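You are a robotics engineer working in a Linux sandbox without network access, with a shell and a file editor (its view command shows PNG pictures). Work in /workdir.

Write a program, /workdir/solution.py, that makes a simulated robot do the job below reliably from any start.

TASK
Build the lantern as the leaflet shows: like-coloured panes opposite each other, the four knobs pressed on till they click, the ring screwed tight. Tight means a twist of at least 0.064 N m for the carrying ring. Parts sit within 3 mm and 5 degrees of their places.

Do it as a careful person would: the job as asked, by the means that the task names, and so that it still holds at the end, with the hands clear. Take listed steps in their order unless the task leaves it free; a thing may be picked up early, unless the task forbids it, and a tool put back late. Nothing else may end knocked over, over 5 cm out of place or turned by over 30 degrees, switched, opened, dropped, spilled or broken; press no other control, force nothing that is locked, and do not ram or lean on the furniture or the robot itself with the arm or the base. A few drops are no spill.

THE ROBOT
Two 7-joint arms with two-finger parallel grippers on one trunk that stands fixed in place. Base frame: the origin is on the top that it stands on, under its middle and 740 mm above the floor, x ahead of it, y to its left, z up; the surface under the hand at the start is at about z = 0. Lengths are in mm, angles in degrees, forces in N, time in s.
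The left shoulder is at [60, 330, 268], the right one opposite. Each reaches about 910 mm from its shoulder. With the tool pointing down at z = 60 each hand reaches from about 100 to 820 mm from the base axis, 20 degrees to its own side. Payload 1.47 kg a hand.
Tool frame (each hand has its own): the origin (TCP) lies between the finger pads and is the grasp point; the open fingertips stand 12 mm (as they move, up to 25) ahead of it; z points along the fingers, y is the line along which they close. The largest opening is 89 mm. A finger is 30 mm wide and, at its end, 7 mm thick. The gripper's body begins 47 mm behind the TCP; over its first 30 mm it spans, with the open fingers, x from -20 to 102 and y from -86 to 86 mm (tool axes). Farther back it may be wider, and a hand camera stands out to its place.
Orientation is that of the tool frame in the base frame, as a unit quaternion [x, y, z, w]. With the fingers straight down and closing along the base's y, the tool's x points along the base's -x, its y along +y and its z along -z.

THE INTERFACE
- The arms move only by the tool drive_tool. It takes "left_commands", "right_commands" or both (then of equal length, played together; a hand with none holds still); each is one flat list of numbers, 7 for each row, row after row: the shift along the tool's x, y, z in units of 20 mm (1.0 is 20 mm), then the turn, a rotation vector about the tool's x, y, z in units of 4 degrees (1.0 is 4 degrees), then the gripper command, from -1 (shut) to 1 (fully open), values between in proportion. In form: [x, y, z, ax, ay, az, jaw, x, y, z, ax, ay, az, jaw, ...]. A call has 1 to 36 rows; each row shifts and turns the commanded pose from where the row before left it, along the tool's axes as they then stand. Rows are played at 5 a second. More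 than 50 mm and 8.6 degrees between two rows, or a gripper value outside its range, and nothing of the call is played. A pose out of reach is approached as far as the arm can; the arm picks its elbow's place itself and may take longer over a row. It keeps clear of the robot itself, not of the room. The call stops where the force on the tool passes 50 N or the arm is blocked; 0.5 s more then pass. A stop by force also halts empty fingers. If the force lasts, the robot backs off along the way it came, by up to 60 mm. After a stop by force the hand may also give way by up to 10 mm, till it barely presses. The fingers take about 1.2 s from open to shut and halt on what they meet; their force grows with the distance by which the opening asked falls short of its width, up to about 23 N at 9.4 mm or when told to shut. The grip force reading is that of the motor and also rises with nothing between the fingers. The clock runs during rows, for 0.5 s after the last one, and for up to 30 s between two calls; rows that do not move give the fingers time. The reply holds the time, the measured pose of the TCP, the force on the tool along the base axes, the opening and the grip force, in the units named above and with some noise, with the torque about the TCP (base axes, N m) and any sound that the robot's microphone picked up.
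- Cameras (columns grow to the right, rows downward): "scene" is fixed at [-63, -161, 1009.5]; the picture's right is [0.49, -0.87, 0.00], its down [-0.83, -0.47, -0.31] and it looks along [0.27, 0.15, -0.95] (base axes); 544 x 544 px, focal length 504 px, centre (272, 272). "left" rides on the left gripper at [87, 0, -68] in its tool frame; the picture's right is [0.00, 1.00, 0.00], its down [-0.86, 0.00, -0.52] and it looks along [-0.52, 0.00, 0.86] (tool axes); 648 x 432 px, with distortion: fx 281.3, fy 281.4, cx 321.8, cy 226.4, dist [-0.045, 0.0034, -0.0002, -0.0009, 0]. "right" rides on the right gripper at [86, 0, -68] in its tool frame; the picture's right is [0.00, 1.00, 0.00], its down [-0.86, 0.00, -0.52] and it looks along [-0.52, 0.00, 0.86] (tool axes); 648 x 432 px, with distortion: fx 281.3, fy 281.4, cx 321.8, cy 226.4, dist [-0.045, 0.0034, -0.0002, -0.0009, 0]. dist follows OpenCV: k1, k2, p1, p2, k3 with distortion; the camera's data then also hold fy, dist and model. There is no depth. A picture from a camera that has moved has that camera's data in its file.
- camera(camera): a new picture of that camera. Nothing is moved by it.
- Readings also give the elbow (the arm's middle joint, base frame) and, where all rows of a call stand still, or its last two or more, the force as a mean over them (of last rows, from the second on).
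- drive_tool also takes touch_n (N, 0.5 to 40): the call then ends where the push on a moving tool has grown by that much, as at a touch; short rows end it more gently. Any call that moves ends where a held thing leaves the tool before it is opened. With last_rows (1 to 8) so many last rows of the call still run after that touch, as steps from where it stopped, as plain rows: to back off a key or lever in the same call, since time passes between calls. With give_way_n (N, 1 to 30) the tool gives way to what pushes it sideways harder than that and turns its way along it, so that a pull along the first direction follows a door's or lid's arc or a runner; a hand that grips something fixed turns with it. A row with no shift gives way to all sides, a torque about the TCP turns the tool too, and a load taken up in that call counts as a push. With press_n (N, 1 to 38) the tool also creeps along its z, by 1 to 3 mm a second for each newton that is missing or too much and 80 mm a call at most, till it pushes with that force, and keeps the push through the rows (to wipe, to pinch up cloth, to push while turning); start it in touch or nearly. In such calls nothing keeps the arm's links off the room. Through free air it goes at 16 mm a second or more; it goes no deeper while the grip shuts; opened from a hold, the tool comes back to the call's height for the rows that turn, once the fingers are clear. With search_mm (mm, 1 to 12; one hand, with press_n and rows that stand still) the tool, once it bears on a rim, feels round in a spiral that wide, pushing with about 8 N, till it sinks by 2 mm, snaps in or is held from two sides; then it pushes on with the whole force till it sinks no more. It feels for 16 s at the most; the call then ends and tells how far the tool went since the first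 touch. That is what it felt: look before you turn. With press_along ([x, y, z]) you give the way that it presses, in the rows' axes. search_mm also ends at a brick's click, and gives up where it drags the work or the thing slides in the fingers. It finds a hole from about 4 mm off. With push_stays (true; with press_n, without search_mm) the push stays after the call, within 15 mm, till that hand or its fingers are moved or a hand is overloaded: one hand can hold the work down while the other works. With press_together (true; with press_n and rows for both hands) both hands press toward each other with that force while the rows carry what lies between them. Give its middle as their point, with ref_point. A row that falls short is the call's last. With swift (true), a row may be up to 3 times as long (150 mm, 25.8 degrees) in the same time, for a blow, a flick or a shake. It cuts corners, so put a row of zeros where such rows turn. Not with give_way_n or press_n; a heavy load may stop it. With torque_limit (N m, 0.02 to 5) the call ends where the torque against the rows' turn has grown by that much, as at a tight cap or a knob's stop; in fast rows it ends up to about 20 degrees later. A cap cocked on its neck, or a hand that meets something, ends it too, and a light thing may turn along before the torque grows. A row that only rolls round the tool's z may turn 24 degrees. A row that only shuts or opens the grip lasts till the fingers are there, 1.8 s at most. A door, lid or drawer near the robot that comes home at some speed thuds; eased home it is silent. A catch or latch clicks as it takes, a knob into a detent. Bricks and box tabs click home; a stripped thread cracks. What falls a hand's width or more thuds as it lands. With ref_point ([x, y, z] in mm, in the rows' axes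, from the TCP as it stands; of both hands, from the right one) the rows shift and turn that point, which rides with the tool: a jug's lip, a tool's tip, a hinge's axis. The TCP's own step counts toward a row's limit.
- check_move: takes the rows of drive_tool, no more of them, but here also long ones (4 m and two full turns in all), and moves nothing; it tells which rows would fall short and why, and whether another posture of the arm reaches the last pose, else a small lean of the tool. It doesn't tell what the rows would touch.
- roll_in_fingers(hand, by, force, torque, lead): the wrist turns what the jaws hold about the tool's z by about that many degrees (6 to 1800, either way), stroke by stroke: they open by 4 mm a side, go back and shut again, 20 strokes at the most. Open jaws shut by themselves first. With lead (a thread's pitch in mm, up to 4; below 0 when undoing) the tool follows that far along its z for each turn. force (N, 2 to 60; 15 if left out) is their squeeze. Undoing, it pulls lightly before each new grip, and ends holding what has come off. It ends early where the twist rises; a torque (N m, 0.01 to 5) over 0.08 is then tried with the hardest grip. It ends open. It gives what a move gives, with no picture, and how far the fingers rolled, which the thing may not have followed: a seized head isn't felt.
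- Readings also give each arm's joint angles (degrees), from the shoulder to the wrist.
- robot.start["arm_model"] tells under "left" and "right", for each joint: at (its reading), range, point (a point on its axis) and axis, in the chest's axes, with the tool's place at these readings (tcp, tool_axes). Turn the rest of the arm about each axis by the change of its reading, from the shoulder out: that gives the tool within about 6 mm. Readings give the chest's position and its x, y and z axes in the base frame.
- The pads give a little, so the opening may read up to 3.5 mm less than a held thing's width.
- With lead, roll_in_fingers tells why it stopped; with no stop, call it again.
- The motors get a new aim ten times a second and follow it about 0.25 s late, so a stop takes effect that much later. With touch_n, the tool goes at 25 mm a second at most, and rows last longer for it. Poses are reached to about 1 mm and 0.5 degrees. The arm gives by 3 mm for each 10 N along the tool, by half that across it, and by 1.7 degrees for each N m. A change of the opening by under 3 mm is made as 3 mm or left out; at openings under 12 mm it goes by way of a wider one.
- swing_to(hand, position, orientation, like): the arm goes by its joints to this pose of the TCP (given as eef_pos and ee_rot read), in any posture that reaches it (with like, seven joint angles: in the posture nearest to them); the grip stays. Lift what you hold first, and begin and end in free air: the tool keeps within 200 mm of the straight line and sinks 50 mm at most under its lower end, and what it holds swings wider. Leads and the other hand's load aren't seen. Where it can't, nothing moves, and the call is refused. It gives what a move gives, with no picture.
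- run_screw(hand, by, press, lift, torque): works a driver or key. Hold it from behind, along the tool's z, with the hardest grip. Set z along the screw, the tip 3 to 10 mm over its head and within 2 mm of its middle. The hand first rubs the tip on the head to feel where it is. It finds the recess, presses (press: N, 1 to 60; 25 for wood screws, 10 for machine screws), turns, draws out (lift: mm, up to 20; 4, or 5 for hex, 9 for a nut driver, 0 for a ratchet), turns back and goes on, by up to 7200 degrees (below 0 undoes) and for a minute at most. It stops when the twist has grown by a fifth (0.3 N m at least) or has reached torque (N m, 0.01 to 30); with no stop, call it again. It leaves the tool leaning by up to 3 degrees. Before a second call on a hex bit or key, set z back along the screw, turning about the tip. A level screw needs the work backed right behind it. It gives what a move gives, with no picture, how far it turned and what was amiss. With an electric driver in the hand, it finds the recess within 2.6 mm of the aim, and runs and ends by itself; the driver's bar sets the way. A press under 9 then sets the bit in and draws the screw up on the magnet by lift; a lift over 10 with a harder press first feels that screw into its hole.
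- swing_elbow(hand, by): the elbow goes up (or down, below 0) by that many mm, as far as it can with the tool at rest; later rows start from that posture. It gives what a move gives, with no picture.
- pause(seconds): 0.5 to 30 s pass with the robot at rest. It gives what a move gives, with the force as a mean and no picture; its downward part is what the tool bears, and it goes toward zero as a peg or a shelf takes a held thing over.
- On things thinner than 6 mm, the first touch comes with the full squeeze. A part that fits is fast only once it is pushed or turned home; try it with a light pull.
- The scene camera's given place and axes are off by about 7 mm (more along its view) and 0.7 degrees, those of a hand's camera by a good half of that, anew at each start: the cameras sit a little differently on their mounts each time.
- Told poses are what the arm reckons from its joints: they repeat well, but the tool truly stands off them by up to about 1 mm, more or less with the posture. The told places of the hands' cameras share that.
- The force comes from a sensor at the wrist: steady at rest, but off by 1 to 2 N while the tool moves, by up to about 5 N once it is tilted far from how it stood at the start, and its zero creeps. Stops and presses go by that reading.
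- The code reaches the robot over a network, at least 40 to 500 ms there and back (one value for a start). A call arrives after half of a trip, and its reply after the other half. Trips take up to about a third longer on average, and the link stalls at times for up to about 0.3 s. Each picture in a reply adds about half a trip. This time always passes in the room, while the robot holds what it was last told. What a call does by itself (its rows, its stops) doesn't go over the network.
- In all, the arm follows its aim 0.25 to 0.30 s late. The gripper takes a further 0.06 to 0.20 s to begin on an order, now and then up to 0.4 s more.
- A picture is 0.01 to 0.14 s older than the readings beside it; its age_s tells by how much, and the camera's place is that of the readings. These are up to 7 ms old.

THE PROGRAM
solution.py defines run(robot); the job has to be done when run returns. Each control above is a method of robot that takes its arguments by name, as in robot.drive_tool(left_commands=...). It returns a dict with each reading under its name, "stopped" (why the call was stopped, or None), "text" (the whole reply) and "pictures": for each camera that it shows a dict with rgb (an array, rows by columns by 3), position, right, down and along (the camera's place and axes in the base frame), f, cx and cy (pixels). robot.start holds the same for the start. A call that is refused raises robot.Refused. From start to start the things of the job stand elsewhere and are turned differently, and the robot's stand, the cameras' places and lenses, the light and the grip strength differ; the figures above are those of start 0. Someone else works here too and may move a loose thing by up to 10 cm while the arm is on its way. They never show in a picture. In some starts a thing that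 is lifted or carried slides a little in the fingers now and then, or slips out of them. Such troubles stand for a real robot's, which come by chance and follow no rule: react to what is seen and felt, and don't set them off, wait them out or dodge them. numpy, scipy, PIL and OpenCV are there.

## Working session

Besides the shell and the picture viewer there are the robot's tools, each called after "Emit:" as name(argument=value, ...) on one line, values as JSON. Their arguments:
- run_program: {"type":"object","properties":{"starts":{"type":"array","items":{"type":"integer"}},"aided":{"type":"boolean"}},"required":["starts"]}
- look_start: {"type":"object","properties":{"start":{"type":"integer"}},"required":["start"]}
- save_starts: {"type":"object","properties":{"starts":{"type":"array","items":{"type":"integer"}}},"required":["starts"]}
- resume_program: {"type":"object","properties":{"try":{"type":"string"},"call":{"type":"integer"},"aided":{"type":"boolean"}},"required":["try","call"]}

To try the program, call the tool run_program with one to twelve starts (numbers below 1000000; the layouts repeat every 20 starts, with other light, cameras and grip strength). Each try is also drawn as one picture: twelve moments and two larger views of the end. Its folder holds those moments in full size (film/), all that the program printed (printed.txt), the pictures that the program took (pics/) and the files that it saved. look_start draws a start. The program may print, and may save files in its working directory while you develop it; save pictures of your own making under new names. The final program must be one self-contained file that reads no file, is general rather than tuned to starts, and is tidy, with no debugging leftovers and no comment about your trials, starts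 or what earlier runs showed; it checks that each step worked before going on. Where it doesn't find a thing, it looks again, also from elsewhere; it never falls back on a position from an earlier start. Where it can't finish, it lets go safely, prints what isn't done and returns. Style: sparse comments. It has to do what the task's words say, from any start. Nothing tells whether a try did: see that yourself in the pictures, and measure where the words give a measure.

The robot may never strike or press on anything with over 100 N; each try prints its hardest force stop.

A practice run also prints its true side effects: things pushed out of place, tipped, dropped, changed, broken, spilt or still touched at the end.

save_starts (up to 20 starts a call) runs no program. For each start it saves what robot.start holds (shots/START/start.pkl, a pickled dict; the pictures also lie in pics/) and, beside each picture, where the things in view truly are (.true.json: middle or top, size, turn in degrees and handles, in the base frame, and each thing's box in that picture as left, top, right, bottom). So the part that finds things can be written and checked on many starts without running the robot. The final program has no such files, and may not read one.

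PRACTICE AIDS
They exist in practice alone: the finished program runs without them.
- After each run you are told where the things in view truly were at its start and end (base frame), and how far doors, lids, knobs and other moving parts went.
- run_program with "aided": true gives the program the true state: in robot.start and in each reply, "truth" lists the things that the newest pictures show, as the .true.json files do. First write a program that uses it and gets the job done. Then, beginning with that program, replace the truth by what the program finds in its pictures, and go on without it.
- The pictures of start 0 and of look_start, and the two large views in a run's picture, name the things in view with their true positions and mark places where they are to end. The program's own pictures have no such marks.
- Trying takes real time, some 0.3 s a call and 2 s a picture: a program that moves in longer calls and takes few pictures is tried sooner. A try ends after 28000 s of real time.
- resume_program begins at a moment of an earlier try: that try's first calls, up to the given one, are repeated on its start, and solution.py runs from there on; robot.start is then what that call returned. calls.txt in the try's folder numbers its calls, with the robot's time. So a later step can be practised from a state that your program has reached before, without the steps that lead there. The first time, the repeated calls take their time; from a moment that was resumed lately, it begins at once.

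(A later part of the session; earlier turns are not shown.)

```bash
cd /workdir; cat dev/mk.sh; cat src/p1*; cat src/p2*
```

```text
#!/bin/bash
# dev/mk.sh [experiment]  -> solution.py with the dev lines
cd /workdir; cat src/p1.py dev/dbg.py $(ls src/p[2-9].py) $1 > solution.py; python3 -m py_compile solution.py
"""Builds the jali lantern: plinth, burner, posts, panes, roof, knobs and carrying ring.

Lengths are in mm and angles in degrees. A pose is a 4 x 4 matrix; a part's own frame has its
origin in the middle of its underside and z along its axis.
"""
from collections import namedtuple
from contextlib import suppress
from copy import copy
from functools import lru_cache
from itertools import chain, islice, product

import cv2
import numpy as np
from scipy.optimize import minimize
from scipy.spatial.transform import Rotation

UP = np.array([0.0, 0.0, 1.0])
CORNERS = list(product((1, -1), (-1, 1)))


class Failed(Exception):
    """A step did not work."""


# ---------------------------------------------------------------- geometry

def shift(x=0.0, y=0.0, z=0.0):
    pose = np.eye(4)
    pose[:3, 3] = x, y, z
    return pose


def turn(x=0.0, y=0.0, z=0.0):
    pose = np.eye(4)
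    pose[:3, :3] = cv2.Rodrigues(np.radians(np.array([x, y, z], float)))[0]
    return pose


def flat(x, y, z, yaw):
    return shift(x, y, z) @ turn(z=yaw)


def nudged(pose, step):
    return pose @ shift(*step[:3]) @ turn(*step[3:6])


def moved(pose, points):
    return np.asarray(points, float) @ pose[:3, :3].T + pose[:3, 3]


def inverse(pose):
    return np.linalg.inv(pose)


def length(vector):
    return np.linalg.norm(vector, axis=-1)


def heading(vector):
    return np.degrees(np.arctan2(vector[1], vector[0]))


def tilt(pose):
    return np.degrees(np.arccos(np.clip(pose[2, 2], -1, 1)))


def apart(a, b):
    return length(a[:3, 3] - b[:3, 3])


def rotation_between(a, b):
    return np.degrees(Rotation.from_matrix(a[:3, :3].T @ b[:3, :3]).as_rotvec())


def between(a, b, share):
    pose = a @ turn(*(rotation_between(a, b) * share))
    pose[:3, 3] += (b[:3, 3] - a[:3, 3]) * share
    return pose


def raised(pose, height):
    return shift(z=height) @ pose


def along(a, b, step):
    count = max(apart(a, b), 2.5 * length(rotation_between(a, b))) // step
    return [between(a, b, share) for share in np.linspace(0, 1, int(count) + 2)]


def grid(*axes):
    return np.stack(np.meshgrid(*axes, indexing='ij'), -1).reshape(-1, len(axes))


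def span(low, high, step):
    return np.linspace(low, high, int(np.ceil(abs(high - low) / step)) + 1)


def circle(radius, z, count=16):
    angle = np.arange(count) * 2 * np.pi / count
    return np.c_[radius * np.cos(angle), radius * np.sin(angle), np.full(count, z)]


class Box:
    """A box in a frame, its upright edges rounded; a cylinder when fully rounded."""

    def __init__(self, pose, x, y, z, rounding=0.0):
        limits = np.array([x, y, z], float)
        self.pose = pose @ shift(*limits.mean(1))
        self.half = np.abs(limits[:, 1] - limits[:, 0]) / 2
        self.rounding = rounding

    def distance(self, points):
        out = np.abs((points - self.pose[:3, 3]) @ self.pose[:3, :3]) - self.half
        x, y, z = out[..., 0] + self.rounding, out[..., 1] + self.rounding, out[..., 2]
        side = np.hypot(x.clip(0), y.clip(0)) + np.maximum(x, y).clip(None, 0) - self.rounding
        return np.hypot(side.clip(0), z.clip(0)) + np.maximum(side, z).clip(None, 0)

    def hides(self, origin, rays, margin, reach=np.inf):
        start = (origin - self.pose[:3, 3]) @ self.pose[:3, :3]
        rate = 1 / (rays @ self.pose[:3, :3] + 1e-9)
        middle, half = -start * rate, (self.half + margin) * np.abs(rate)
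        return (middle + half).min(-1).clip(None, reach) > (middle - half).max(-1).clip(0)


def block(pose, half, low, high):
    return Box(pose, (-half, half), (-half, half), (low, high))


def cylinder(pose, radius, low, high):
    return Box(pose, (-radius, radius), (-radius, radius), (low, high), radius)


# ---------------------------------------------------------------- the gripper

DOWN = turn(y=180)
CAMERA = shift(86.5, 0, -68) @ turn(y=-31.18) @ turn(z=90)


def fingertip(opening):
    """How far the fingertips stand ahead of the TCP."""
    return np.sqrt(55 ** 2 - (opening / 2 - 8.93) ** 2) - 30


def gripper_boxes(tool, opening):
    """The fingertips and fingers first, then the linkage, body, camera and wrist."""
    end, half, boxes = fingertip(opening), opening / 2, []
    for x, width, z in ((15.5, 7, (end - 10, end)), (16, 14, (end - 40, end - 10)), (12, 30, (end - 62, end - 34))):
        boxes += [Box(tool, (-x, x), (side * half, side * (half + width)), z) for side in (1, -1)]
    reach = 54 + 0.36 * opening
    return boxes + [Box(tool, (-9, 9), (-reach, reach), (-72, -38)), Box(tool, (-24, 32), (-53, 53), (-160, -47)),
                    Box(tool, (-57, -24), (-30, 30), (-120, -83)), Box(tool, (32, 105), (-20, 20), (-100, -53)),
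                    cylinder(tool, 40, -215, -110)]


@lru_cache(None)
def gripper_cloud(opening):
    """Points on the gripper's skin in the tool frame, and the room that each should keep."""
    points, room = [], []
    for index, box in enumerate(gripper_boxes(np.eye(4), opening)):
        step, margin = ((3.5, 0), (6, 1), (10, 3), (14, 7))[min(index // 2, 3)]
        cloud = moved(box.pose, grid(*[span(-half, half, step) for half in box.half]))
        cloud = cloud[np.abs(box.distance(cloud)) < step / 4]
        points.append(cloud)
        room.append(np.full(len(cloud), margin))
    return np.vstack(points), np.concatenate(room)


def clearance(points, room, boxes, most=40.0):
    """By how much the points stay clear of the boxes beyond the room they should keep."""
    low, high = (points - np.c_[room]).min(0), (points + np.c_[room]).max(0)
    for box in boxes:
        extent = np.abs(box.pose[:3, :3]) @ box.half + most
        if (box.pose[:3, 3] + extent > low).all() and (box.pose[:3, 3] - extent < high).all():
            most = min(most, (box.distance(points) - room).min())
    return most


# ---------------------------------------------------------------- the arms

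def flipped(joints):
    return abs(joints[4]) > 100 and joints[5] < 10


class Arm:
    """The kinematics of one arm, for many postures at once."""

    def __init__(self, model, chest):
        self.home, self.limits = np.array(model['at']), np.array(model['range'])
        self.points = np.array(model['point']) + chest
        self.axes = np.array(model['axis']) / length(model['axis'])[:, None]
        self.tool = shift(*(model['tcp'] + chest))
        self.tool[:3, :3] = Rotation.from_matrix(np.array(model['tool_axes']).T).as_matrix()

    def forward(self, joints):
        """The tool's poses, and a point on each joint's axis with that axis."""
        joints = np.atleast_2d(joints)
        poses, points, axes = np.tile(np.eye(4), (len(joints), 1, 1)), [], []
        for point, axis, angles in zip(self.points, self.axes, np.radians(joints - self.home).T):
            points.append(poses[:, :3, :3] @ point + poses[:, :3, 3])
            axes.append(poses[:, :3, :3] @ axis)
            cross, angles = np.cross(np.eye(3), axis), angles[:, None, None]
            poses[:, :3, :3] = poses[:, :3, :3] @ (np.eye(3) + np.sin(angles) * cross + (1 - np.cos(angles)) * cross @ cross)
            poses[:, :3, 3] = points[-1] - poses[:, :3, :3] @ point
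        return poses @ self.tool, np.stack(points, 1), np.stack(axes, 1)

    def strain(self, joints):
        """How awkward a posture is, and the slope of that."""
        low = np.maximum(0, self.limits[:, 0] + 25 - joints)
        high = np.maximum(0, joints - self.limits[:, 1] + 25)
        weights = np.array([0, 0.3, 1, 0, 0.1, 0, 0])
        return (weights * joints ** 2 + 8 * low ** 2 + 8 * high ** 2).sum(-1) / 1e3, weights * joints + 8 * (high - low)

    def solve(self, pose, seeds, rounds=40):
        joints = np.array(np.atleast_2d(seeds), float)
        for left in range(rounds, 0, -1):
            poses, points, axes = self.forward(joints)
            twist = Rotation.from_matrix(pose[:3, :3] @ poses[:, :3, :3].transpose(0, 2, 1)).as_rotvec()
            error = np.c_[pose[:3, 3] - poses[:, :3, 3], 200 * twist]
            slopes = np.concatenate([np.cross(axes, poses[:, None, :3, 3] - points), 200 * axes], 2)
            undo = slopes @ np.linalg.inv(slopes.transpose(0, 2, 1) @ slopes + 50 * np.eye(6))
            change = np.degrees(undo @ error[..., None])
            if left > 6:
                ease = -0.25 * self.strain(joints)[1][..., None]
                change += np.clip(ease - undo @ slopes.transpose(0, 2, 1) @ ease, -60, 60)
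            change = change[..., 0] * np.minimum(1, 20 / np.abs(change).max(1).clip(1e-9))
            joints = np.clip(joints + change, self.limits[:, 0] + 3, self.limits[:, 1] - 3)
        return joints[length(error) < 1]

    def postures(self, pose):
        """The distinct postures that reach a pose, the easiest first."""
        swivel = heading(pose[:3, 3] - 215 * pose[:3, 2] - self.points[0]) * self.axes[0, 2]
        wrists = ((0, 50), (0, -30), (90, 60), (-90, 60), (150, 60), (-150, 60))
        joints = self.solve(pose, [(swivel, 0, 0, 120, *wrist, roll) for wrist in wrists for roll in (-120, 0, 120)])
        found = []
        for posture in joints[np.argsort(self.strain(joints)[0])]:
            if all(np.abs(posture - other).max() > 25 for other in found):
                found.append(posture)
        return found

    def spine(self, joints):
        """Points along the upper arm and along the forearm and wrist."""
        points = self.forward(joints)[1][0]
        share = np.linspace(0, 1, 9)[:, None]
        return points[1] + share * (points[3] - points[1]), np.vstack([points[3] + share * (points[5] - points[3]), points[6]])


class Hand:
    """One hand: its readings, the pose it was last told and what it holds."""

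    def __init__(self, robot, name):
        self.robot, self.name = robot, name
        self.side = 1 if name == 'left' else -1
        self.arm = Arm(robot.start['arm_model'][name], np.array(robot.start['chest position']))
        self.base = self.arm.points[0]
        self.lens = Lens()
        self.part = self.held = self.bound_for = None
        self.way_out, self.known_postures, self.heard = [], {}, ''
        self.parked = self.may_flip = False
        self.parking = flat(250, 540 * self.side, 400, 60 * self.side) @ DOWN
        self.read(robot.start)
        self.aim = self.pose
        self.jaw = float(np.clip((self.opening - 43.9) / 44.9, -1, 1))

    def read(self, reply):
        self.pose = shift(*reply[self.name + '_eef_pos'])
        self.pose[:3, :3] = Rotation.from_quat(reply[self.name + '_ee_rot']).as_matrix()
        self.joints = np.array(reply[self.name + '_joint angles'])
        self.opening = reply[self.name + '_opening']
        self.force = np.array(reply[self.name + '_wrist_force'])
        self.torque = np.array(reply[self.name + '_ft_torque'])
        self.stopped = reply.get('stopped')
        self.heard += ' '.join(line for line in reply.get('text', '').splitlines() if line.startswith('heard'))
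        self.reply = reply  #D

    def postures(self, pose):
        """Postures for this pose or one very like it."""
        key = tuple(np.round(np.r_[pose[:3, 3] / 14, pose[:3, :3].ravel() * 14]))
        if key not in self.known_postures:
            self.known_postures[key] = self.arm.postures(pose)
        return [joints for joints in self.known_postures[key] if self.may_flip or not flipped(joints)]

    @property
    def roll(self):
        """The last joint's angle, counted about the tool's z."""
        return self.joints[6] * np.sign(self.arm.axes[6] @ self.arm.tool[:3, 2])

    def effort(self, joints):
        return np.abs(joints - self.joints).max() / 100 + 1.5 * self.parked

    def rows(self, start, end, step, twist):
        change = rotation_between(start, end)
        count = int(np.ceil(max(1, apart(start, end) / step, length(change) / twist)))
        move = (end[:3, 3] - start[:3, 3]) / count / 20
        return [[*(move @ between(start, end, i / count)[:3, :3]), *(change / count / 4), self.jaw] for i in range(count)]

    def still(self, count):
        return [[0] * 6 + [self.jaw]] * count

    def drive(self, rows, **options):
        for first in range(0, len(rows), 36):
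            commands = {self.name + '_commands': [float(value) for row in rows[first:first + 36] for value in row]}
            self.read(self.robot.drive_tool(**commands, **options))
            note(self, options)  #D
            if self.stopped:
                self.aim = self.pose
                break
        self.check_load()

    def check_load(self):
        part = self.part
        if part and (self.opening < 1.2 or 'held thing left' in (self.stopped or '')):
            self.read(self.robot.pause(seconds=2))
            if self.opening < 1.2:
                part.lose(self.pose @ self.held)
                self.part = None
            raise Failed(f'the {part.kind.name} slipped')

    def go(self, pose, step=30, twist=8, wait=0, **options):
        rows = self.rows(self.aim, pose, step, twist) + self.still(wait)
        self.aim = pose
        self.drive(rows, **options)

    def can_go(self, *poses):
        rows = [row for a, b in zip((self.aim,) + poses, poses) for row in self.rows(a, b, 120, 30)]
        reply = self.robot.check_move(**{self.name + '_commands': [float(value) for row in rows for value in row]})
        log('   check', reply['text']) if 'fall short' in reply['text'] else None  #D
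        return self.name + ' hand would fall short' not in reply

    def grip(self, width):
        self.jaw = float(np.clip((width - 43.9) / 44.9, -1, 1)) if width else -1.0
        self.drive(self.still(1))

    def open(self, width):
        if abs(self.opening - width) > 2:
            self.grip(width)

    def swing(self, joints, pose=None):
        pose, self.stopped = self.arm.forward(joints)[0][0] if pose is None else pose, None
        try:
            self.read(self.robot.swing_to(hand=self.name, position=pose[:3, 3].tolist(), like=joints.tolist(),
                                          orientation=Rotation.from_matrix(pose[:3, :3]).as_quat().tolist()))
        except self.robot.Refused as error:
            log('   refused', joints.round(), error)  #D
            return False
        self.aim = self.pose if self.stopped else pose
        note(self, {'swing': joints.round().tolist()})  #D
        self.check_load()
        return not self.stopped

    def look(self, tag=''):
        """A picture; the hand must be at rest and touch nothing."""
        reply = self.robot.camera(camera=self.name)
        view = View(reply['pictures'][self.name], self.lens, self.pose[:3, 3], self.opening)
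        self.aim = view.tool
        keep(self, reply, view, tag)  #D
        return view
```

```bash
cd /workdir; cat src/p3.py src/p4.py
```

```text
# ---------------------------------------------------------------- pictures

class Lens:
    """Corrections to the told place of a hand's camera."""

    def __init__(self):
        self.fix = np.zeros(6)
        self.offsets = []
        self.felt = np.array([-0.38, -0.25, 4.1])


def ramp(value, low, high):
    return np.clip((value - low) / (high - low), 0, 1)


class View:
    """One picture of a hand's camera."""

    def __init__(self, picture, lens, tcp, opening):
        self.rgb = picture['rgb']
        self.focal = np.array([picture['f'], picture.get('fy', picture['f'])], float)
        self.centre = np.array([picture['cx'], picture['cy']], float)
        self.dist = np.array(picture.get('dist', np.zeros(5)), float)
        told = shift(*picture['position'])
        axes = np.array([picture['right'], picture['down'], picture['along']]).T
        told[:3, :3] = Rotation.from_matrix(axes).as_matrix()
        self.told = told @ inverse(CAMERA)
        self.lens, self.opening = lens, opening
        lens.offsets.append(self.told[:3, 3] - tcp)
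        self.classify()
        self.place()

    @property
    def image(self):
        return cv2.GaussianBlur(self.rgb.astype(np.float32), (0, 0), 0.6)

    def map(self, material):
        return self.maps[material] / np.float32(64)

    def place(self, fix=None):
        fix = self.lens.fix if fix is None else fix
        self.tool = shift(*-np.median(self.lens.offsets, 0)) @ self.told
        pose = nudged(self.tool @ shift(*CAMERA[:3, 3]), fix)
        self.origin, self.axes = pose[:3, 3], pose[:3, :3] @ CAMERA[:3, :3]
        return self

    def classify(self):
        """Maps of the materials, with the felt's colour as the white balance."""
        image = self.image
        levels = np.log(image + 4)
        tone = np.dstack([levels[..., 0] - levels[..., 1], levels[..., 2] - levels[..., 1], levels[..., 1]])
        green = (tone[..., 0] < -0.22) & (tone[..., 1] > -0.45) & (tone[..., 2] > 3.2)
        if green.mean() > 0.08:
            self.lens.felt = np.median(tone[green], 0)
        red, blue, light = np.moveaxis(tone - self.lens.felt, 2, 0)
        ground = green | (np.abs(red - 0.58) < 0.05) & (np.abs(blue - 0.05) < 0.05)
        if ground.mean() > 0.03:
            light = light - np.median(light[ground])
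        felt, copper = ramp(red, 0.3, 0.16), ramp(red, 0.75, 0.9)
        grey = ramp(blue, 0.1, 0.2) * ramp(image[..., 1], 225, 190)
        gold = 0.6 * np.clip((0.63 - red - blue) / 0.21, -1, 1.3) + 0.4 * np.clip(light / 0.8, -0.3, 2)
        gold = np.maximum(gold, ramp(image[..., 1], 190, 225)) * (1 - felt) * (1 - copper) * (1 - grey)
        maps = {'felt': 2 * felt - 1, 'dark': 2 * ramp(light, -0.35, -0.75) - 1, 'red': red,
                'white': 2 * ramp(np.abs(red - 0.38) + np.abs(blue - 0.26), 0.2, 0.1) * ramp(light, 0.1, 0.4) - 1,
                'gold': gold * ramp(light, -0.9, -0.3), 'copper': (2 * copper - 1) * ramp(light, -1.6, -1.0)}
        for outline in cv2.findContours((maps['copper'] > 0.3).astype(np.uint8), cv2.RETR_EXTERNAL, cv2.CHAIN_APPROX_SIMPLE)[0]:
            cv2.drawContours(maps['copper'], [outline], -1, 1, cv2.FILLED)
        maps['brass'] = 2 * ramp(maps['gold'], 0.2, 0.7) - 1
        self.maps = {name: (64 * values).round().clip(-127, 127).astype(np.int8) for name, values in maps.items()}

    def project(self, points):
        seen = (points - self.origin) @ self.axes
        plane = seen[..., :2] / seen[..., 2:].clip(1)
        x, y = plane[..., :1], plane[..., 1:]
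        r = (x * x + y * y).clip(0, 4)
        k1, k2, p1, p2, k3 = self.dist
        skew = np.concatenate([2 * p1 * x * y + p2 * (r + 2 * x * x), p1 * (r + 2 * y * y) + 2 * p2 * x * y], -1)
        return (plane * (1 + r * (k1 + r * (k2 + r * k3))) + skew) * self.focal + self.centre

    def rays(self, pixels):
        plane = ((np.asarray(pixels, float) - self.centre) / self.focal).reshape(-1, 1, 2)
        plane = cv2.undistortPoints(plane, np.eye(3), self.dist).reshape(-1, 2)
        return np.c_[plane, np.ones(len(plane))] @ self.axes.T

    def on_level(self, pixels, z):
        rays = self.rays(pixels)
        return self.origin + rays * (z - self.origin[2]) / rays[:, 2:].clip(None, -1e-3)

    def inside(self, pixels, margin=4):
        return ((pixels > margin) & (pixels < np.array(self.rgb.shape[1::-1]) - margin - 1)).all(-1)

    def sample(self, image, pixels):
        pixels = np.atleast_3d(pixels if pixels.ndim == 3 else pixels[None]).clip(-9, 9999).astype(np.float32)
        return cv2.remap(image, pixels, None, cv2.INTER_LINEAR)

    def shows(self, points, boxes):
        """Which of the points lie in the picture and behind neither the fingers nor a box."""
        shown = self.inside(self.project(points), 8) & ((points - self.origin) @ self.axes[:, 2] > 30)
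        for box in list(boxes) + self.fingers():
            shown &= ~box.hides(self.origin, points - self.origin, 0, 0.97)
        return shown

    def fingers(self):
        return gripper_boxes(self.tool, self.opening)[:6]

    def hidden(self, boxes, margin):
        """Which pixels show one of the boxes."""
        rows, columns = self.rgb.shape[:2]
        rays = self.rays(grid(np.arange(0.5, rows, 2), np.arange(0.5, columns, 2))[:, ::-1])
        rays /= length(rays)[:, None]
        mask = np.zeros(len(rays), np.uint8)
        for box in boxes:
            towards = box.pose[:3, 3] - self.origin
            near = (rays @ towards) ** 2 > towards @ towards - length(box.half + margin) ** 2
            mask[near] |= box.hides(self.origin, rays[near], margin)
        return cv2.resize(mask.reshape(-1, (columns + 1) // 2), (columns, rows), interpolation=cv2.INTER_NEAREST) > 0


# ---------------------------------------------------------------- fitting edges

def line(a, b, step=1.5, gap=0.0):
    """Points on an edge: each row holds a place and the edge's direction."""
    a, b = np.array(a, float), np.array(b, float)
    way = (b - a) / length(b - a)
    places = a + span(gap, length(b - a) - gap, step)[:, None] * way
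    return np.c_[places, np.tile(way, (len(places), 1))]


def rectangle(x, y, z, step, gap=1.5):
    corners = [(x[0], y[0], z), (x[1], y[0], z), (x[1], y[1], z), (x[0], y[1], z)]
    return np.vstack([line(a, b, step, gap) for a, b in zip(corners, corners[1:] + corners[:1])])


def rim(radius, z, count, x=0.0, y=0.0):
    around = circle(1, 0, count)
    return np.c_[around * radius + (x, y, z), np.cross(UP, around)]


def placed(pose, edges):
    return np.c_[moved(pose, edges[:, :3]), edges[:, 3:] @ pose[:3, :3].T]


def finger_edges(opening):
    end, edges = fingertip(opening), []
    for side in (1, -1):
        inner, outer = side * (opening / 2 + 0.12), side * (opening / 2 + 6.97)
        edges += [line((15.07, inner + 2.9 * side, end - 1.73), (15.07, outer - side, end - 1.73), 0.6),
                  line((16, outer, end - 4), (16, outer, end - 11)),
                  line((11, inner, end - 1.41), (-10, inner, end - 1.41), 2.4),
                  line((-14.71, inner, end - 6), (-14.71, inner, end - 30), 2.7)]
    return np.vstack(edges)


def normals(view, edges):
    pixels = view.project(edges[:, :3])
    way = view.project(edges[:, :3] + 0.2 * edges[:, 3:]) - pixels
    return pixels, way[:, ::-1] * (1, -1) / (length(way)[:, None] + 1e-9)


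def find_edges(view, edges, reach):
    """The strongest step within reach of each edge point: its pixel, normal and weight."""
    pixels, across = normals(view, edges)
    steps = np.arange(-reach - 1, reach + 1.01, 0.5)
    profile = view.sample(view.image, pixels[:, None] + steps[None, :, None] * across[:, None])
    slope, steps = length(profile[:, 2:] - profile[:, :-2]), steps[1:-1]
    best = np.argmax((slope * np.exp(-0.5 * (steps / reach) ** 2))[:, 1:-1], 1) + 1
    a, b, c = (slope[np.arange(len(best)), best + k] for k in (-1, 0, 1))
    offset = steps[best] + 0.5 * np.clip(0.5 * (a - c) / np.minimum(a - 2 * b + c, -1e-3), -1, 1)
    good = view.inside(pixels, reach + 2) & (b > 5) & (b >= a) & (b >= c)
    return pixels + offset[:, None] * across, across, good * np.minimum(1, b / 15)


def fit_edges(views, model, guess, spread, reaches=(5, 3, 2, 2)):
    """Fits model(parameters, view) to the pictures; also gives the share of its edges that is matched."""
    values, prior = np.array(guess, float), 1 / np.array(spread, float) ** 2
    for reach in reaches:
        found = [find_edges(view, model(values, view), reach) for view in views]
        trust = np.concatenate([weight for _, _, weight in found])

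        def errors(trial):
            places = [view.project(model(trial, view)[:, :3]) for view in views]
            return np.concatenate([((at - seen) * across).sum(1) for at, (seen, across, _) in zip(places, found)])

        error = errors(values)
        slopes = np.array([errors(values + step) - error for step in np.eye(len(values)) * 0.01]) / 0.01
        change = np.zeros(len(values))
        for _ in range(6):
            weighted = slopes * trust / (1 + ((error + change @ slopes) * 4 / reach) ** 2)
            change = -np.linalg.solve(weighted @ slopes.T + np.diag(prior), weighted @ error + (values - guess) * prior)
        values = values + change
    return values, np.mean((np.abs(errors(values)) < 0.8) & (trust > 0.3))


def fit_pose(views, edges, pose, spread, reaches=(5, 3, 2, 2)):
    step, matched = fit_edges(views, lambda step, view: placed(nudged(pose, step), edges), np.zeros(6), spread, reaches)
    return nudged(pose, step), matched


def edge_strength(view, edges, offsets, width, most):
    """For each offset, how strong the picture's steps are under the shifted edges."""
    image, across, strength = view.image, normals(view, edges)[1] * width, []
    for some in np.array_split(offsets, len(offsets) // 500 + 1):
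        pixels = view.project(edges[None, :, :3] + some[:, None])
        slope = length(view.sample(image, pixels + across) - view.sample(image, pixels - across))
        strength.append((np.minimum(slope, most) * view.inside(pixels)).sum(1))
    return np.concatenate(strength)


def seek_pose(view, edges, pose, reach, spread, boxes=(), reaches=(4, 3, 2, 2)):
    """Fits the edges that the picture can show, after a search so far along each of the pose's axes."""
    edges = edges[view.shows(moved(pose, edges[:, :3]), boxes)]
    if len(edges) < 20:
        return pose, 0.0
    offsets = grid(*[span(-size, size, 0.6) for size in reach])
    pose = pose @ shift(*offsets[np.argmax(edge_strength(view, placed(pose, edges), offsets @ pose[:3, :3].T, 1, 40))])
    return fit_pose([view], edges, pose, spread, reaches)


def seek_bowl(view, pose, reach, leans):
    """Fits the burner's rim and as much of its floor as shows through the rim, from several starting leans."""
    floor, fits = rim(14.85, 17, 70), []
    for x, y in leans:
        start = pose @ shift(z=28) @ turn(x, y) @ shift(z=-28)
        eye = moved(inverse(start), view.origin)
        crossing = floor[:, :2] + (eye[:2] - floor[:, :2]) * 15 / (eye[2] - 17)
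        edges = np.vstack([rim(20.85, 32, 30), rim(19.35, 32, 30), floor[length(crossing) < 18]])
        fits.append(seek_pose(view, edges, start, reach, [2, 2, 2, 4, 4, 0.01], reaches=(3, 2, 1.5, 1.5)))
    return max(fits, key=lambda fit: fit[1])


PLINTH_HEIGHT = 38
PLINTH_EDGES = np.vstack([rectangle((-56.05, 56.05), (-56.05, 56.05), PLINTH_HEIGHT, 4)] + [
    rectangle((43 * i - 5.25, 43 * i + 5.25), (43 * j - 5.25, 43 * j + 5.25), PLINTH_HEIGHT, 1.5) for i, j in CORNERS])
ROOF_EDGES = np.vstack([rectangle((-56, 56), (-56, 56), 3, 4)] + [rim(3.9, 3, 14, 43 * i, 43 * j) for i, j in CORNERS])
POST_TOP_EDGES = np.vstack([rectangle((3.5 * i, 6.1 * i), (3.5 * j, 6.1 * j), 110, 0.7, 0.6) for i, j in CORNERS])
# Posts and panes are seen from their +x side.
POST_EDGES = np.vstack([POST_TOP_EDGES] + [edge for y in (1, -1) for edge in (
    line((7, 7 * y, 40), (7, 7 * y, 75), 5), line((7, 2.6 * y, 106.5), (7, 6.4 * y, 106.5), 0.4),
    line((7, 7 * y, 106.5), (6.1, 6.1 * y, 110), 0.7, 0.5), line((7, 2 * y, 106.5), (6.1, 3.5 * y, 110), 0.7, 0.5))])
PANE_TOP_EDGES = np.vstack([line((-37, y, 93), (37, y, 93), 5) for y in (1.5, -1.5)]
                           + [line((x, -0.6, 93), (x, 0.6, 93), 0.15) for x in (39, -39)])
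PANE_EDGES = np.vstack([PANE_TOP_EDGES, line((39, -0.6, 0), (39, 0.6, 0), 0.15)]
                       + [line((39, y, 3), (39, y, 90), 6) for y in (1.5, -1.5)])


def calibrate_on_fingers(lens, views):
    """Finds where the camera sits on its mount from the fingers' outline."""
    offsets = grid(*[span(-12, 12, 1)] * 3)
    score = 0
    for view in views:
        edges = placed(view.place(np.zeros(6)).tool, finger_edges(view.opening))
        score = score + edge_strength(view, edges, -offsets @ view.tool[:3, :3].T, 2, 30)

    def model(fix, view):
        return placed(view.place(fix).tool, finger_edges(view.opening))

    fits = []
    for _ in range(4):
        best = offsets[np.argmax(score)]
        score[length(offsets - best) < 4] = 0
        fits.append(fit_edges(views, model, [*best, 0, 0, 0], [5] * 3 + [0.5] * 3, (4, 3, 2, 2)))
    lens.fix, matched = max(fits, key=lambda fit: fit[1])
    for view in views:
        view.place()
    return matched


def calibrate_on_plinth(lens, views, plinth):
    """Refines the camera's place and the plinth's pose together."""
    def model(values, view):
        view.place(values[6:])
        fingers = placed(view.tool, finger_edges(view.opening))
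        return np.vstack([placed(nudged(plinth, values), PLINTH_EDGES), fingers])

    values, matched = fit_edges(views, model, [0] * 6 + list(lens.fix), [5, 5, 3, 1, 1, 3] + [3] * 3 + [1] * 3)
    lens.fix = values[6:]
    for view in views:
        view.place()
    return nudged(plinth, values), matched


# ---------------------------------------------------------------- loose parts and their outlines

def lathe(profile):
    return [np.vstack([circle(r0, z0), circle(r1, z1)]) for (z0, r0), (z1, r1) in zip(profile, profile[1:])]


def brick(x, y, low, high):
    return grid((-x, x), (-y, y), (low, high))


def hoop(radius, tube, height):
    ball = np.vstack([circle(tube, 0, 8), circle(tube, 0, 8)[:, [0, 2, 1]], circle(tube, 0, 8)[:, [2, 0, 1]]])
    knots = circle(radius, 0, 12)[:, [0, 2, 1]] + (0, 0, height)
    return [np.vstack([a + ball, b + ball]) for a, b in zip(knots, np.roll(knots, 1, 0))]


class Kind:
    """A sort of part.

    pieces: convex pieces of its outline; solids: (half x, half y, low, high, round) for keeping clear;
    lying: the tilt of its axis and the height of its middle where it lies flat;
    period: the turn about its axis after which it looks the same.
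    """

    def __init__(self, name, material, pieces, solids, lying, period):
        self.name, self.material, self.solids, self.lying, self.period = name, material, solids, lying, period
        self.symmetric = period < 90
        self.points = np.vstack(pieces)
        self.cuts = np.cumsum([0] + [len(piece) for piece in pieces])
        self.half = np.ptp(self.points, axis=0) / 2
        self.middle = np.array([0, 0, self.half[2]])
        self.cloud = np.vstack([self.points] + [grid(span(-x, x, 14), span(-y, y, 14), span(low, high, 14))
                                                for x, y, low, high, rounded in solids if not rounded and x > 6])

    def pose(self, middle, direction, slope, roll=90):
        return flat(*middle, direction) @ turn(y=slope) @ turn(z=roll) @ shift(*-self.middle)


KNOB = Kind('knob', 'brass', lathe([(0, 7), (3, 7), (5.5, 5.6), (9, 8), (17, 8), (22, 4.2), (26, 0.8)]),
            [(8, 8, 0, 20, True), (5, 5, 20, 26, True)], (87, 8), 20)
RING = Kind('ring', 'brass', lathe([(0, 9.5), (8, 9.3), (13, 7), (16, 4)]) + hoop(15, 3.1, 30),
            [(9.5, 9.5, 0, 16, True), (18, 3, 21, 39, False), (13, 3, 15, 48, False)], (99, 6.3), 180)
BURNER = Kind('burner', 'copper',
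              lathe([(32, 2), (30, 21), (20, 20.3), (14.5, 17.8), (11, 14), (8.5, 11), (5, 15), (0, 14.7)]),
              [(16, 16, 0, 12, True), (21, 21, 12, 32, True)], (76, 18.5), 20)
POST = Kind('post', 'brass', [brick(5, 5, 0, 16), brick(7, 7, 16, 110)] + lathe([(110, 3), (124, 1.5)]),
            [(5, 5, 0, 16, False), (7, 7, 16, 110, False), (3, 3, 110, 124, True)], (90, 7), 90)
PANE = Kind('pane', 'brass', [brick(39, 1.5, 0, 93)], [(39, 1.5, 0, 93, False)], (90, 1.5), 180)
ROOF = Kind('roof', 'brass', [brick(56, 56, 0, 3)] + lathe([(3, 34), (18, 32), (38, 11), (54, 12), (65, 2.5)]),
            [(56, 56, 0, 3, False), (34, 34, 3, 26, True), (25, 25, 26, 37, True), (12, 12, 37, 54, True),
             (2.5, 2.5, 54, 65, True)], (0, 32.5), 90)
PLINTH = Kind('plinth', 'brass', [brick(64, 64, 0, 24), brick(56, 56, 24, 38)] + lathe([(38, 21), (43, 21)]),
              [(64, 64, 0, 24, False), (56, 56, 24, 38, False), (21, 21, 38, 43, True)], (0, 21.5), 90)
LANTERN = Kind('lantern', 'brass', [brick(64, 64, 0, 197)],
               [(64, 64, 0, 24, False), (56, 56, 24, 162, False), (25, 25, 162, 197, True)], (0, 98), 90)
SMALL = (KNOB, RING, BURNER)


class Part:
    """state is one of racked, loose, held, fitted and lost."""

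    def __init__(self, kind, pose, score=0.0, state='loose'):
        self.kind, self.pose, self.score, self.state = kind, pose, score, state
        self.home = pose
        self.leaning = self.inspected = self.handy = self.sought = self.red = False

    def lose(self, near):
        self.pose, self.state = near, 'lost'
        self.leaning = self.inspected = self.handy = self.sought = False

    @property
    def upright(self):
        return tilt(self.pose) < (40 if self.kind is BURNER else 12)

    @property
    def middle(self):
        return moved(self.pose, self.kind.middle)

    def boxes(self):
        return [Box(self.pose, (-x, x), (-y, y), (low, high), x * rounded) for x, y, low, high, rounded in self.kind.solids]


class Patch:
    """An enlarged cut of a material map, on which outlines are drawn and scored."""
    ZOOM = 3

    def __init__(self, view, kind, middle, values, room=16):
        self.view, self.kind = view, kind
        scale = view.focal[0] / max(30, (middle - view.origin) @ view.axes[:, 2])
        self.area = (self.ZOOM * scale) ** -2
        size = int(min(200, (length(kind.half) + room) * scale))
        self.corner = np.round(view.project(middle)) - size
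        warp = np.c_[np.eye(2) / self.ZOOM, self.corner]
        self.values = cv2.warpAffine(values, warp, (2 * size * self.ZOOM,) * 2,
                                     flags=cv2.INTER_LINEAR | cv2.WARP_INVERSE_MAP)

    def outline(self, pose):
        pixels = (self.view.project(moved(pose, self.kind.points)) - self.corner) * self.ZOOM
        pixels = (pixels.clip(-2000, 2000) * 16).astype(np.int32)
        mask = np.zeros(self.values.shape, np.uint8)
        # A standing burner's wall mirrors the ground: only its top counts.
        cuts = self.kind.cuts[:2] if self.kind is BURNER and pose[2, 2] > 0.95 else self.kind.cuts
        for first, last in zip(cuts, cuts[1:]):
            cv2.fillConvexPoly(mask, cv2.convexHull(pixels[first:last]), 1, cv2.LINE_8, 4)
        return mask

    def score(self, pose):
        mask = self.outline(pose)
        return cv2.mean(self.values, mask)[0] * cv2.countNonZero(mask) * self.area

    def slide(self, pose):
        """The pose shifted, on its level, to where its outline fits best."""
        mask = self.outline(pose)
        x, y, width, height = cv2.boundingRect(mask)
        if not width:
            return pose, 0.0
        match = cv2.matchTemplate(self.values[::2, ::2].copy(),
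                                  mask[y:y + height:2, x:x + width:2].astype(np.float32), cv2.TM_CCORR)
        _, best, _, at = cv2.minMaxLoc(match)
        middle = moved(pose, self.kind.middle)
        pixel = self.view.project(middle) + (2 * np.array(at) - (x, y)) / self.ZOOM
        return shift(*(self.view.on_level(pixel, middle[2])[0] - middle)) @ pose, 4 * best * self.area

    def fill(self, pose):
        """How wholly the outline is filled with the material where it can be seen, up to 1."""
        mask = self.outline(pose)
        return cv2.mean(self.values, mask)[0] / max(0.35, cv2.mean(np.abs(self.values), mask)[0])

    def contrast(self, pose):
        """How much more of the material lies inside the outline than around it, from 0 to 2."""
        mask = self.outline(pose)
        width = 2 * int(3 / np.sqrt(self.area)) + 1
        around = cv2.dilate(mask, np.ones((width, width), np.uint8)) - mask
        return cv2.mean(self.values, mask)[0] - cv2.mean(self.values, around)[0]


def fit_outline(patches, posed, count, stiffness=0.0):
    """The pose posed(step) whose outline fits best; a unit step should move it by about a millimetre."""
    def misfit(step):
        return np.sum(stiffness * step ** 2) - np.mean([patch.score(posed(step)) for patch in patches])

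    best = np.zeros(count)
    for size in (2.0, 0.8):
        simplex = best + np.vstack([np.zeros(count), np.eye(count) * size])
        found = minimize(misfit, best, method='Nelder-Mead',
                         options={'initial_simplex': simplex, 'xatol': size / 10, 'fatol': 1, 'maxfev': 40 * count})
        best = found.x
    return Part(patches[0].kind, posed(best), -found.fun)


def refine(patches, pose, free):
    """Fits the outline: on its level only, or free in all directions."""
    kind = patches[0].kind
    middle = moved(pose, kind.middle)
    swing = np.degrees(1 / kind.half[2])
    level_axis = turn(z=heading(pose[:3, 2]))[:3, 1]

    def posed(step):
        x, y, yaw, z, lean, roll = np.r_[step, np.zeros(6 - len(step))]
        about = flat(x, y, z, yaw * swing) @ turn(*level_axis * lean * swing)
        return shift(*middle) @ about @ shift(*-middle) @ pose @ turn(z=6 * roll)

    return fit_outline(patches, posed, (5 if kind.symmetric else 6) if free else 3)


def guesses(patch, place, level, leaning):
    """Poses of a part near a place, the best fitting first: lying or standing, or else leaning on something."""
    kind = patch.kind
    slope, height = kind.lying
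    if not leaning:
        rests = [(slope, 0, height, 360), (0, 0, kind.half[2], kind.period)] + [(134, 0, 10.5, 360)] * (kind is KNOB)
    elif kind.symmetric:
        rests = [(slope + lean, 0, height + 2, 360) for lean in (22, -22)]
    else:
        rests = [(slope + lean, roll, height + 7, 360) for lean, roll in ((20, -30), (20, 30), (10, -55), (10, 55), (-20, 0))]
    poses = [kind.pose((*place[:2], level + height), direction, slope, 90 + roll)
             for slope, roll, height, most in rests for direction in range(0, most, 20)]
    return sorted((Part(kind, *patch.slide(pose)) for pose in poses), key=lambda part: -part.score)
```

```bash
cd /workdir; cat src/p5.py
```

```text
# ---------------------------------------------------------------- the table and what stands on it

FELT = 12
FELT_EDGES = rectangle((-114, 114), (-354, 354), FELT, 8)
POST_HOLES = [shift(70, 170 + 50 * i, 16) for i in range(4)]
PANE_SLOTS = [shift(40, -163 - 50 * i, 16.3) for i in range(4)]
ROOF_REST = shift(-50, 250, 20)
PEGS = [(85, -85)] + [(-63, -150 - 50 * i) for i in range(4)]
LEAFLET_LEAN = turn(y=28.7)
LEAFLET_EDGES = placed(LEAFLET_LEAN, np.vstack(
    [line((0, -210, 1), (0, 210, 1), 8)] + [line((0, y, 1), (0, y, 200), 8) for y in (-210, 210)]))
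COUNTS = {BURNER: 1, KNOB: 4, RING: 1}
WORK_AREA = (40, 680), (-620, 680)


def from_above(views, material, z, step, boxes=()):
    """A material's map on one level: the mean over the pictures that show each place."""
    x, y = (np.arange(*limits, step) for limits in WORK_AREA)
    points = grid(x, y, [z]).reshape(len(x), len(y), 3)
    total, count = 0, 0
    for view in views:
        pixels = view.project(points)
        shown = view.inside(pixels) & (view.sample(view.map('dark'), pixels) < 0.5)
        total = total + shown * view.sample(view.map(material), pixels)
        count = count + shown
    values = total / np.maximum(count, 1)
    for box in boxes:
        values[box.distance(points) < 0] = -1
    return values.astype(np.float32), points


def best_match(values, points, shape, radius, yaws):
    """The flat pose at which the weights shape(x, y) agree best with the map, and how well, up to 1."""
    step = points[1, 0, 0] - points[0, 0, 0]
    side = np.arange(-(radius // step), radius // step + 1) * step
    best = -np.inf, None
    for yaw in yaws:
        weights = shape(*moved(turn(z=-yaw), grid(side, side, [0])).T[:2]).reshape(len(side), -1).astype(np.float32)
        match = cv2.filter2D(values, -1, weights / np.abs(weights).sum(), borderType=cv2.BORDER_CONSTANT)
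        at = np.unravel_index(np.argmax(match), match.shape)
        if match[at] > best[0]:
            best = match[at], flat(*points[at][:2], 0, yaw)
    return best[1], best[0]


def framed(half_x, half_y, band):
    def shape(x, y):
        out = np.maximum(np.abs(x) - half_x, np.abs(y) - half_y)
        return (out < 0) * 1.0 - (out >= 0) * (out < band)
    return shape


def find_tray(views):
    pose, match = best_match(*from_above(views, 'felt', FELT, 4), framed(114, 354, 20), 400, range(-16, 17))
    pose, matched = fit_pose(views, FELT_EDGES, pose, [6, 6, 0.01, 0.01, 0.01, 1], (4, 3, 2, 2))
    if match < 0.2 or matched < 0.08:
        raise Failed('the tray is not seen')
    return pose


def find_leaflet(views):
    def front(x, y):
        return (np.abs(y) < 210) * (np.abs(x) < 14) * np.sign(x) - (np.abs(np.abs(y) - 220) < 10) * (np.abs(x - 5) < 5)

    pose, match = best_match(*from_above(views, 'white', 0, 3), front, 240, range(-24, 25))
    if match < 0.3:
        return None
    return fit_pose(views, LEAFLET_EDGES, pose, [5, 15, 0.01, 0.01, 0.01, 2], (10, 6, 4, 2))[0]


def four_holes(view, place):
    """The flat pose near a place at which one picture shows dark holes at the four corners, and how clearly."""
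    side = span(-100, 100, 1)
    points = (grid(side, side, [0]) + place).reshape(len(side), len(side), 3)
    pixels = view.project(points)
    light = np.log(view.sample(view.image, pixels)[..., 1] + 4)
    holes = cv2.morphologyEx(light, cv2.MORPH_BLACKHAT, np.ones((15, 15), np.uint8)).clip(0, 0.5) * view.inside(pixels)
    holes = cv2.GaussianBlur(holes.astype(np.float32), (0, 0), 2.5)
    best = 0, np.eye(4)
    for yaw in np.arange(0, 90, 1.5):
        corners = np.round(moved(turn(z=yaw), [(43 * i, 43 * j, 0) for i, j in CORNERS])).astype(int)
        match = np.sort([holes[65 + x:136 + x, 65 + y:136 + y] for x, y, _ in corners], 0)[:3].mean(0)
        x, y = np.unravel_index(np.argmax(match), match.shape)
        if match[x, y] > best[0]:
            best = match[x, y], flat(*points[65 + x, 65 + y], yaw)
    return best[1], best[0]


def fit_plate(views, place, edges, height):
    """Fits the plinth's or the roof's top plate, which may lie tilted over the tray's edge."""
    fits = []
    for view in views:
        pose, clarity = four_holes(view, place)
        if clarity > 0.08:
            ray = (pose[:3, 3] - view.origin) / (view.origin[2] - place[2])
            for drop in (0, 6, 12, 18):
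                start = raised(shift(*ray * drop) @ pose, -height)
                start = fit_pose([view], edges, start, [4, 4, 3, 5, 5, 2], (4, 3, 2))[0]
                fits.append(fit_pose(views, edges, start, [3, 3, 4, 3, 3, 2], (4, 3, 2, 2)))
    return max(fits, key=lambda fit: fit[1], default=(None, 0))


class Scene:
    """What is known of the table: the tray, the leaflet and every part."""

    def __init__(self, bases):
        self.tray = self.leaflet = None
        self.parts = []
        self.stand = [cylinder(np.eye(4), 62, 0, 230), cylinder(shift(-20), 60, 0, 1100)]
        self.bases = [cylinder(shift(*base[:2]), 72, 0, 335) for base in bases]

    def of(self, kind, *states):
        return [part for part in self.parts if part.kind is kind and (not states or part.state in states)]

    def small_parts(self):
        return [part for kind in SMALL for part in self.of(kind, 'loose')]

    def standing(self, without=()):
        return [part for part in self.parts if part.state not in ('held', 'lost') and part not in without]

    def backdrop(self):
        return [] if self.leaflet is None else [Box(self.leaflet @ LEAFLET_LEAN, (0, 150), (-210, 210), (0, 302))]

    def furniture(self):
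        boxes = self.stand + self.bases + self.backdrop()
        if self.tray is not None:
            boxes += [Box(self.tray, (-5, 85), (-335, -141), (0, 32)), Box(self.tray, (55, 85), (149, 346), (0, 32))]
            boxes += [Box(self.tray, (-100, 0), (y - 5, y + 5), (0, 20)) for y in (225, 275)]
            boxes += [cylinder(self.tray @ shift(*peg), 2.5, 0, 24) for peg in PEGS]
        return boxes

    def ground(self):
        tray = [] if self.tray is None else [Box(self.tray, (-120, 120), (-360, 360), (-20, FELT))]
        return tray + [block(np.eye(4), 2000, -500, 0)]

    def things(self, without=()):
        return self.furniture() + [box for part in self.standing(without) for box in part.boxes()]

    def obstacles(self, without=(), hand=None):
        shoulders = [cylinder(shift(*hand.base[:2] * (1, -1)), 100, 195, 340)] if hand else []
        return self.ground() + self.things(without) + shoulders

    def in_arms_way(self, hand):
        own = min(self.bases, key=lambda box: box.distance(hand.base))
        return [box for box in self.obstacles(hand=hand) if box is not own]

    def later(self, kind, site):
        """The scene as it will be when a small part's turn has come and the lantern stands at a site."""
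        later = copy(self)
        if kind is BURNER:
            later.parts = self.standing(self.of(PLINTH)) + [Part(PLINTH, site)]
        else:
            later.parts = self.of(KNOB, 'loose') + self.of(RING, 'loose') + [Part(LANTERN, site)]
        return later

    def height(self):
        return max([140] + [moved(part.pose, part.kind.points)[:, 2].max() for part in self.standing()])

    def from_edge(self, place):
        """How far a place lies outside the tray's edge; below 0 on the tray."""
        x, y, _ = np.abs(moved(inverse(self.tray), place))
        return max(x - 120, y - 360)

    def level(self, place):
        return FELT if self.from_edge(place) < 0 else 0

    def stock_racks(self):
        for kind, places in ((POST, POST_HOLES), (PANE, PANE_SLOTS), (ROOF, [ROOF_REST])):
            self.parts += [Part(kind, self.tray @ place, state='racked') for place in places]

    def find_plate(self, views, kind):
        """The pose of the plinth or the roof, or None."""
        edges, height = (PLINTH_EDGES, PLINTH_HEIGHT) if kind is PLINTH else (ROOF_EDGES, 3)
        others = [block(part.pose, 75, -100, 100) for part in self.standing(self.of(kind)) if part.kind in (PLINTH, ROOF)]
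        values, points = from_above(views, 'brass', FELT + height, 2, others + self.furniture() * (kind is PLINTH))
        pose, match = best_match(values, points, framed(57, 57, 24), 116, range(0, 90, 6))
        place = pose[:3, 3] + UP * (FELT + height + 8 * (kind is ROOF))
        pose, matched = fit_plate(self.best_views(views, place, self.of(kind))[:3], place, edges, height)
        log(kind.name, match, matched, pose is not None and ps(pose))  #D
        return pose if match > 0.3 and matched > 0.3 else None

    def best_views(self, views, place, without=()):
        """The pictures that show a place, those from the most nearly above and most freely first."""
        around, boxes = np.vstack([circle(10, 4, 6), circle(22, 4, 6)]) + place, self.things(without)
        seen = [(view.shows(around, boxes).mean(), view) for view in views]
        rank = [(length(view.origin - place) / share ** 2, view) for share, view in seen if share > 0.4]
        return [view for _, view in sorted(rank, key=lambda entry: entry[0])]

    def evidence(self, view, without=()):
        """Maps of where a picture shows loose brass or copper; 0 where a known thing is in the way."""
        known = self.bases + self.backdrop() + [box for part in self.standing(without) for box in part.boxes()]
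        shown = ~view.hidden(known, 2.5) & ~view.hidden(view.fingers(), 0)
        border = view.hidden([Box(self.tray, (x, x), (-357, 357), (11, 11)) for x in (-117, 117)]
                             + [Box(self.tray, (-117, 117), (y, y), (11, 11)) for y in (-357, 357)], 3.5)
        brass = np.where(border, ramp(view.map('gold'), 0.6, 1.0) - 0.4, view.map('brass'))
        return {'brass': brass * shown, 'copper': view.map('copper') * shown}

    def find_small(self, views, without=()):
        """The small parts in the pictures that are not yet known, the clearest first."""
        maps = {view: self.evidence(view, without) for view in views}
        found = []
        for material in ('copper', 'brass'):
            tried = []
            for place in spots({view: maps[view][material] for view in views}):
                pair = self.best_views(views, place, without)[:2]
                if (not pair or any(length(place - other) < 12 for other in tried)
                        or any(box.distance(place) < 5 for part in found for box in part.boxes())):
                    continue
                tried.append(place)
                best = None
                for kind in (KNOB, RING) if material == 'brass' else (BURNER,):
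                    patches = [Patch(view, kind, place, maps[view][material], 12 + kind.half.max()) for view in pair]
                    part = self.identify(patches, place)
                    if part is not None and (best is None or part.score > 1.3 * best.score):
                        best = part
                found += [best] if best else []
        return distinct(found)

    def take_stock(self, views):
        """Gives the small parts that are lost or not yet known the places where the pictures show them."""
        found = self.find_small(views)
        for kind, count in COUNTS.items():
            self.parts += [Part(kind, None, state='lost') for _ in range(count - len(self.of(kind)))]
            for part, seen in zip(self.of(kind, 'lost'), [part for part in found if part.kind is kind]):
                part.pose, part.leaning, part.state = seen.pose, seen.leaning, 'loose'
                tlog(views, part)  #D

    def tell_colours(self, views):
        """Marks the two redder panes as red."""
        def redness(pane):
            points, boxes = moved(pane.pose, grid(span(-26, 26, 3), [0], span(30, 82, 3))), self.things([pane])
            values = [view.sample(view.map('red'), view.project(points))[0][view.shows(points, boxes)] for view in views
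                      if abs(moved(inverse(pane.pose), view.origin)[1]) > 60]
            if not sum(map(len, values)):
                raise Failed('a pane is not seen')
            log('  redness', np.mean(np.concatenate(values)))  #D
            return np.mean(np.concatenate(values))

        for pane in sorted(self.of(PANE), key=redness)[2:]:
            pane.red = True

    def identify(self, patches, place):
        """The part as the patches show it, or None."""
        kind = patches[0].kind
        near_edge = abs(self.from_edge(place)) < 14 + 2 * kind.half.max()
        levels = (0, FELT) if near_edge else (self.level(place),)
        fits = [refine(patches, guess.pose, False) for level in levels for guess in guesses(patches[0], place, level, False)[:2]]
        part = max(fits, key=lambda fit: fit.score)
        if min(patch.fill(part.pose) for patch in patches) < 0.15 * (not near_edge):
            return None
        floor = self.level(part.middle)
        sunk = abs(moved(part.pose, kind.points)[:, 2].min() - floor) > 3
        starts = [part] + guesses(patches[0], place, 0 if near_edge else floor, True)[:3]
        free = max((refine(patches, start.pose, True) for start in starts), key=lambda fit: fit.score)
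        flat_score = part.score  #D
        if len(patches) > 1 and (sunk or free.score > 1.1 * part.score):
            part, part.leaning = free, True
        fill, contrast = np.mean([(patch.fill(part.pose), patch.contrast(part.pose)) for patch in patches], 0)
        log('  ident', kind.name, part.middle, ps(part.pose)[-20:], 'lean', part.leaning, '%.0f/%.0f fill %.2f con %.2f' % (flat_score, free.score, fill, contrast))  #D
        filled = fill > (0.2 if kind is BURNER else 0.5)
        return part if filled and contrast > 0.8 and -4 < part.middle[2] - floor < 45 else None


def spots(maps):
    """Places where the pictures agree that the material lies on the table or the tray, the strongest first."""
    x, y = (np.arange(*limits, 2) for limits in WORK_AREA)
    best = np.full((len(x), len(y)), -1.0)
    heights = np.zeros(best.shape)
    for z in (8, 20, 30):
        points = grid(x, y, [z]).reshape(len(x), len(y), 3)
        total, count = 0, 0.3
        for view, values in maps.items():
            pixels = view.project(points)
            weight = view.inside(pixels) * (view.origin[2] / length(points - view.origin)) ** 6
            seen = view.sample(values, pixels)
            total, count = total + weight * seen, count + weight * np.abs(seen)
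        blobs = cv2.GaussianBlur(total / count, (0, 0), 2)
        heights[blobs > best] = z
        best = np.maximum(best, blobs)
    found = []
    while best.max() > 0.1 and len(found) < 40:
        i, j = np.unravel_index(np.argmax(best), best.shape)
        found.append(np.array([x[i], y[j], heights[i, j]]))
        cv2.circle(best, (int(j), int(i)), 7, -1, -1)
    return found


def distinct(parts):
    """The best of each group of sightings that overlap."""
    kept = []
    for part in sorted(parts, key=lambda part: -part.score):
        if all(min(box.distance(part.middle) for box in other.boxes()) > 4 for other in kept):
            kept.append(part)
    return kept
```

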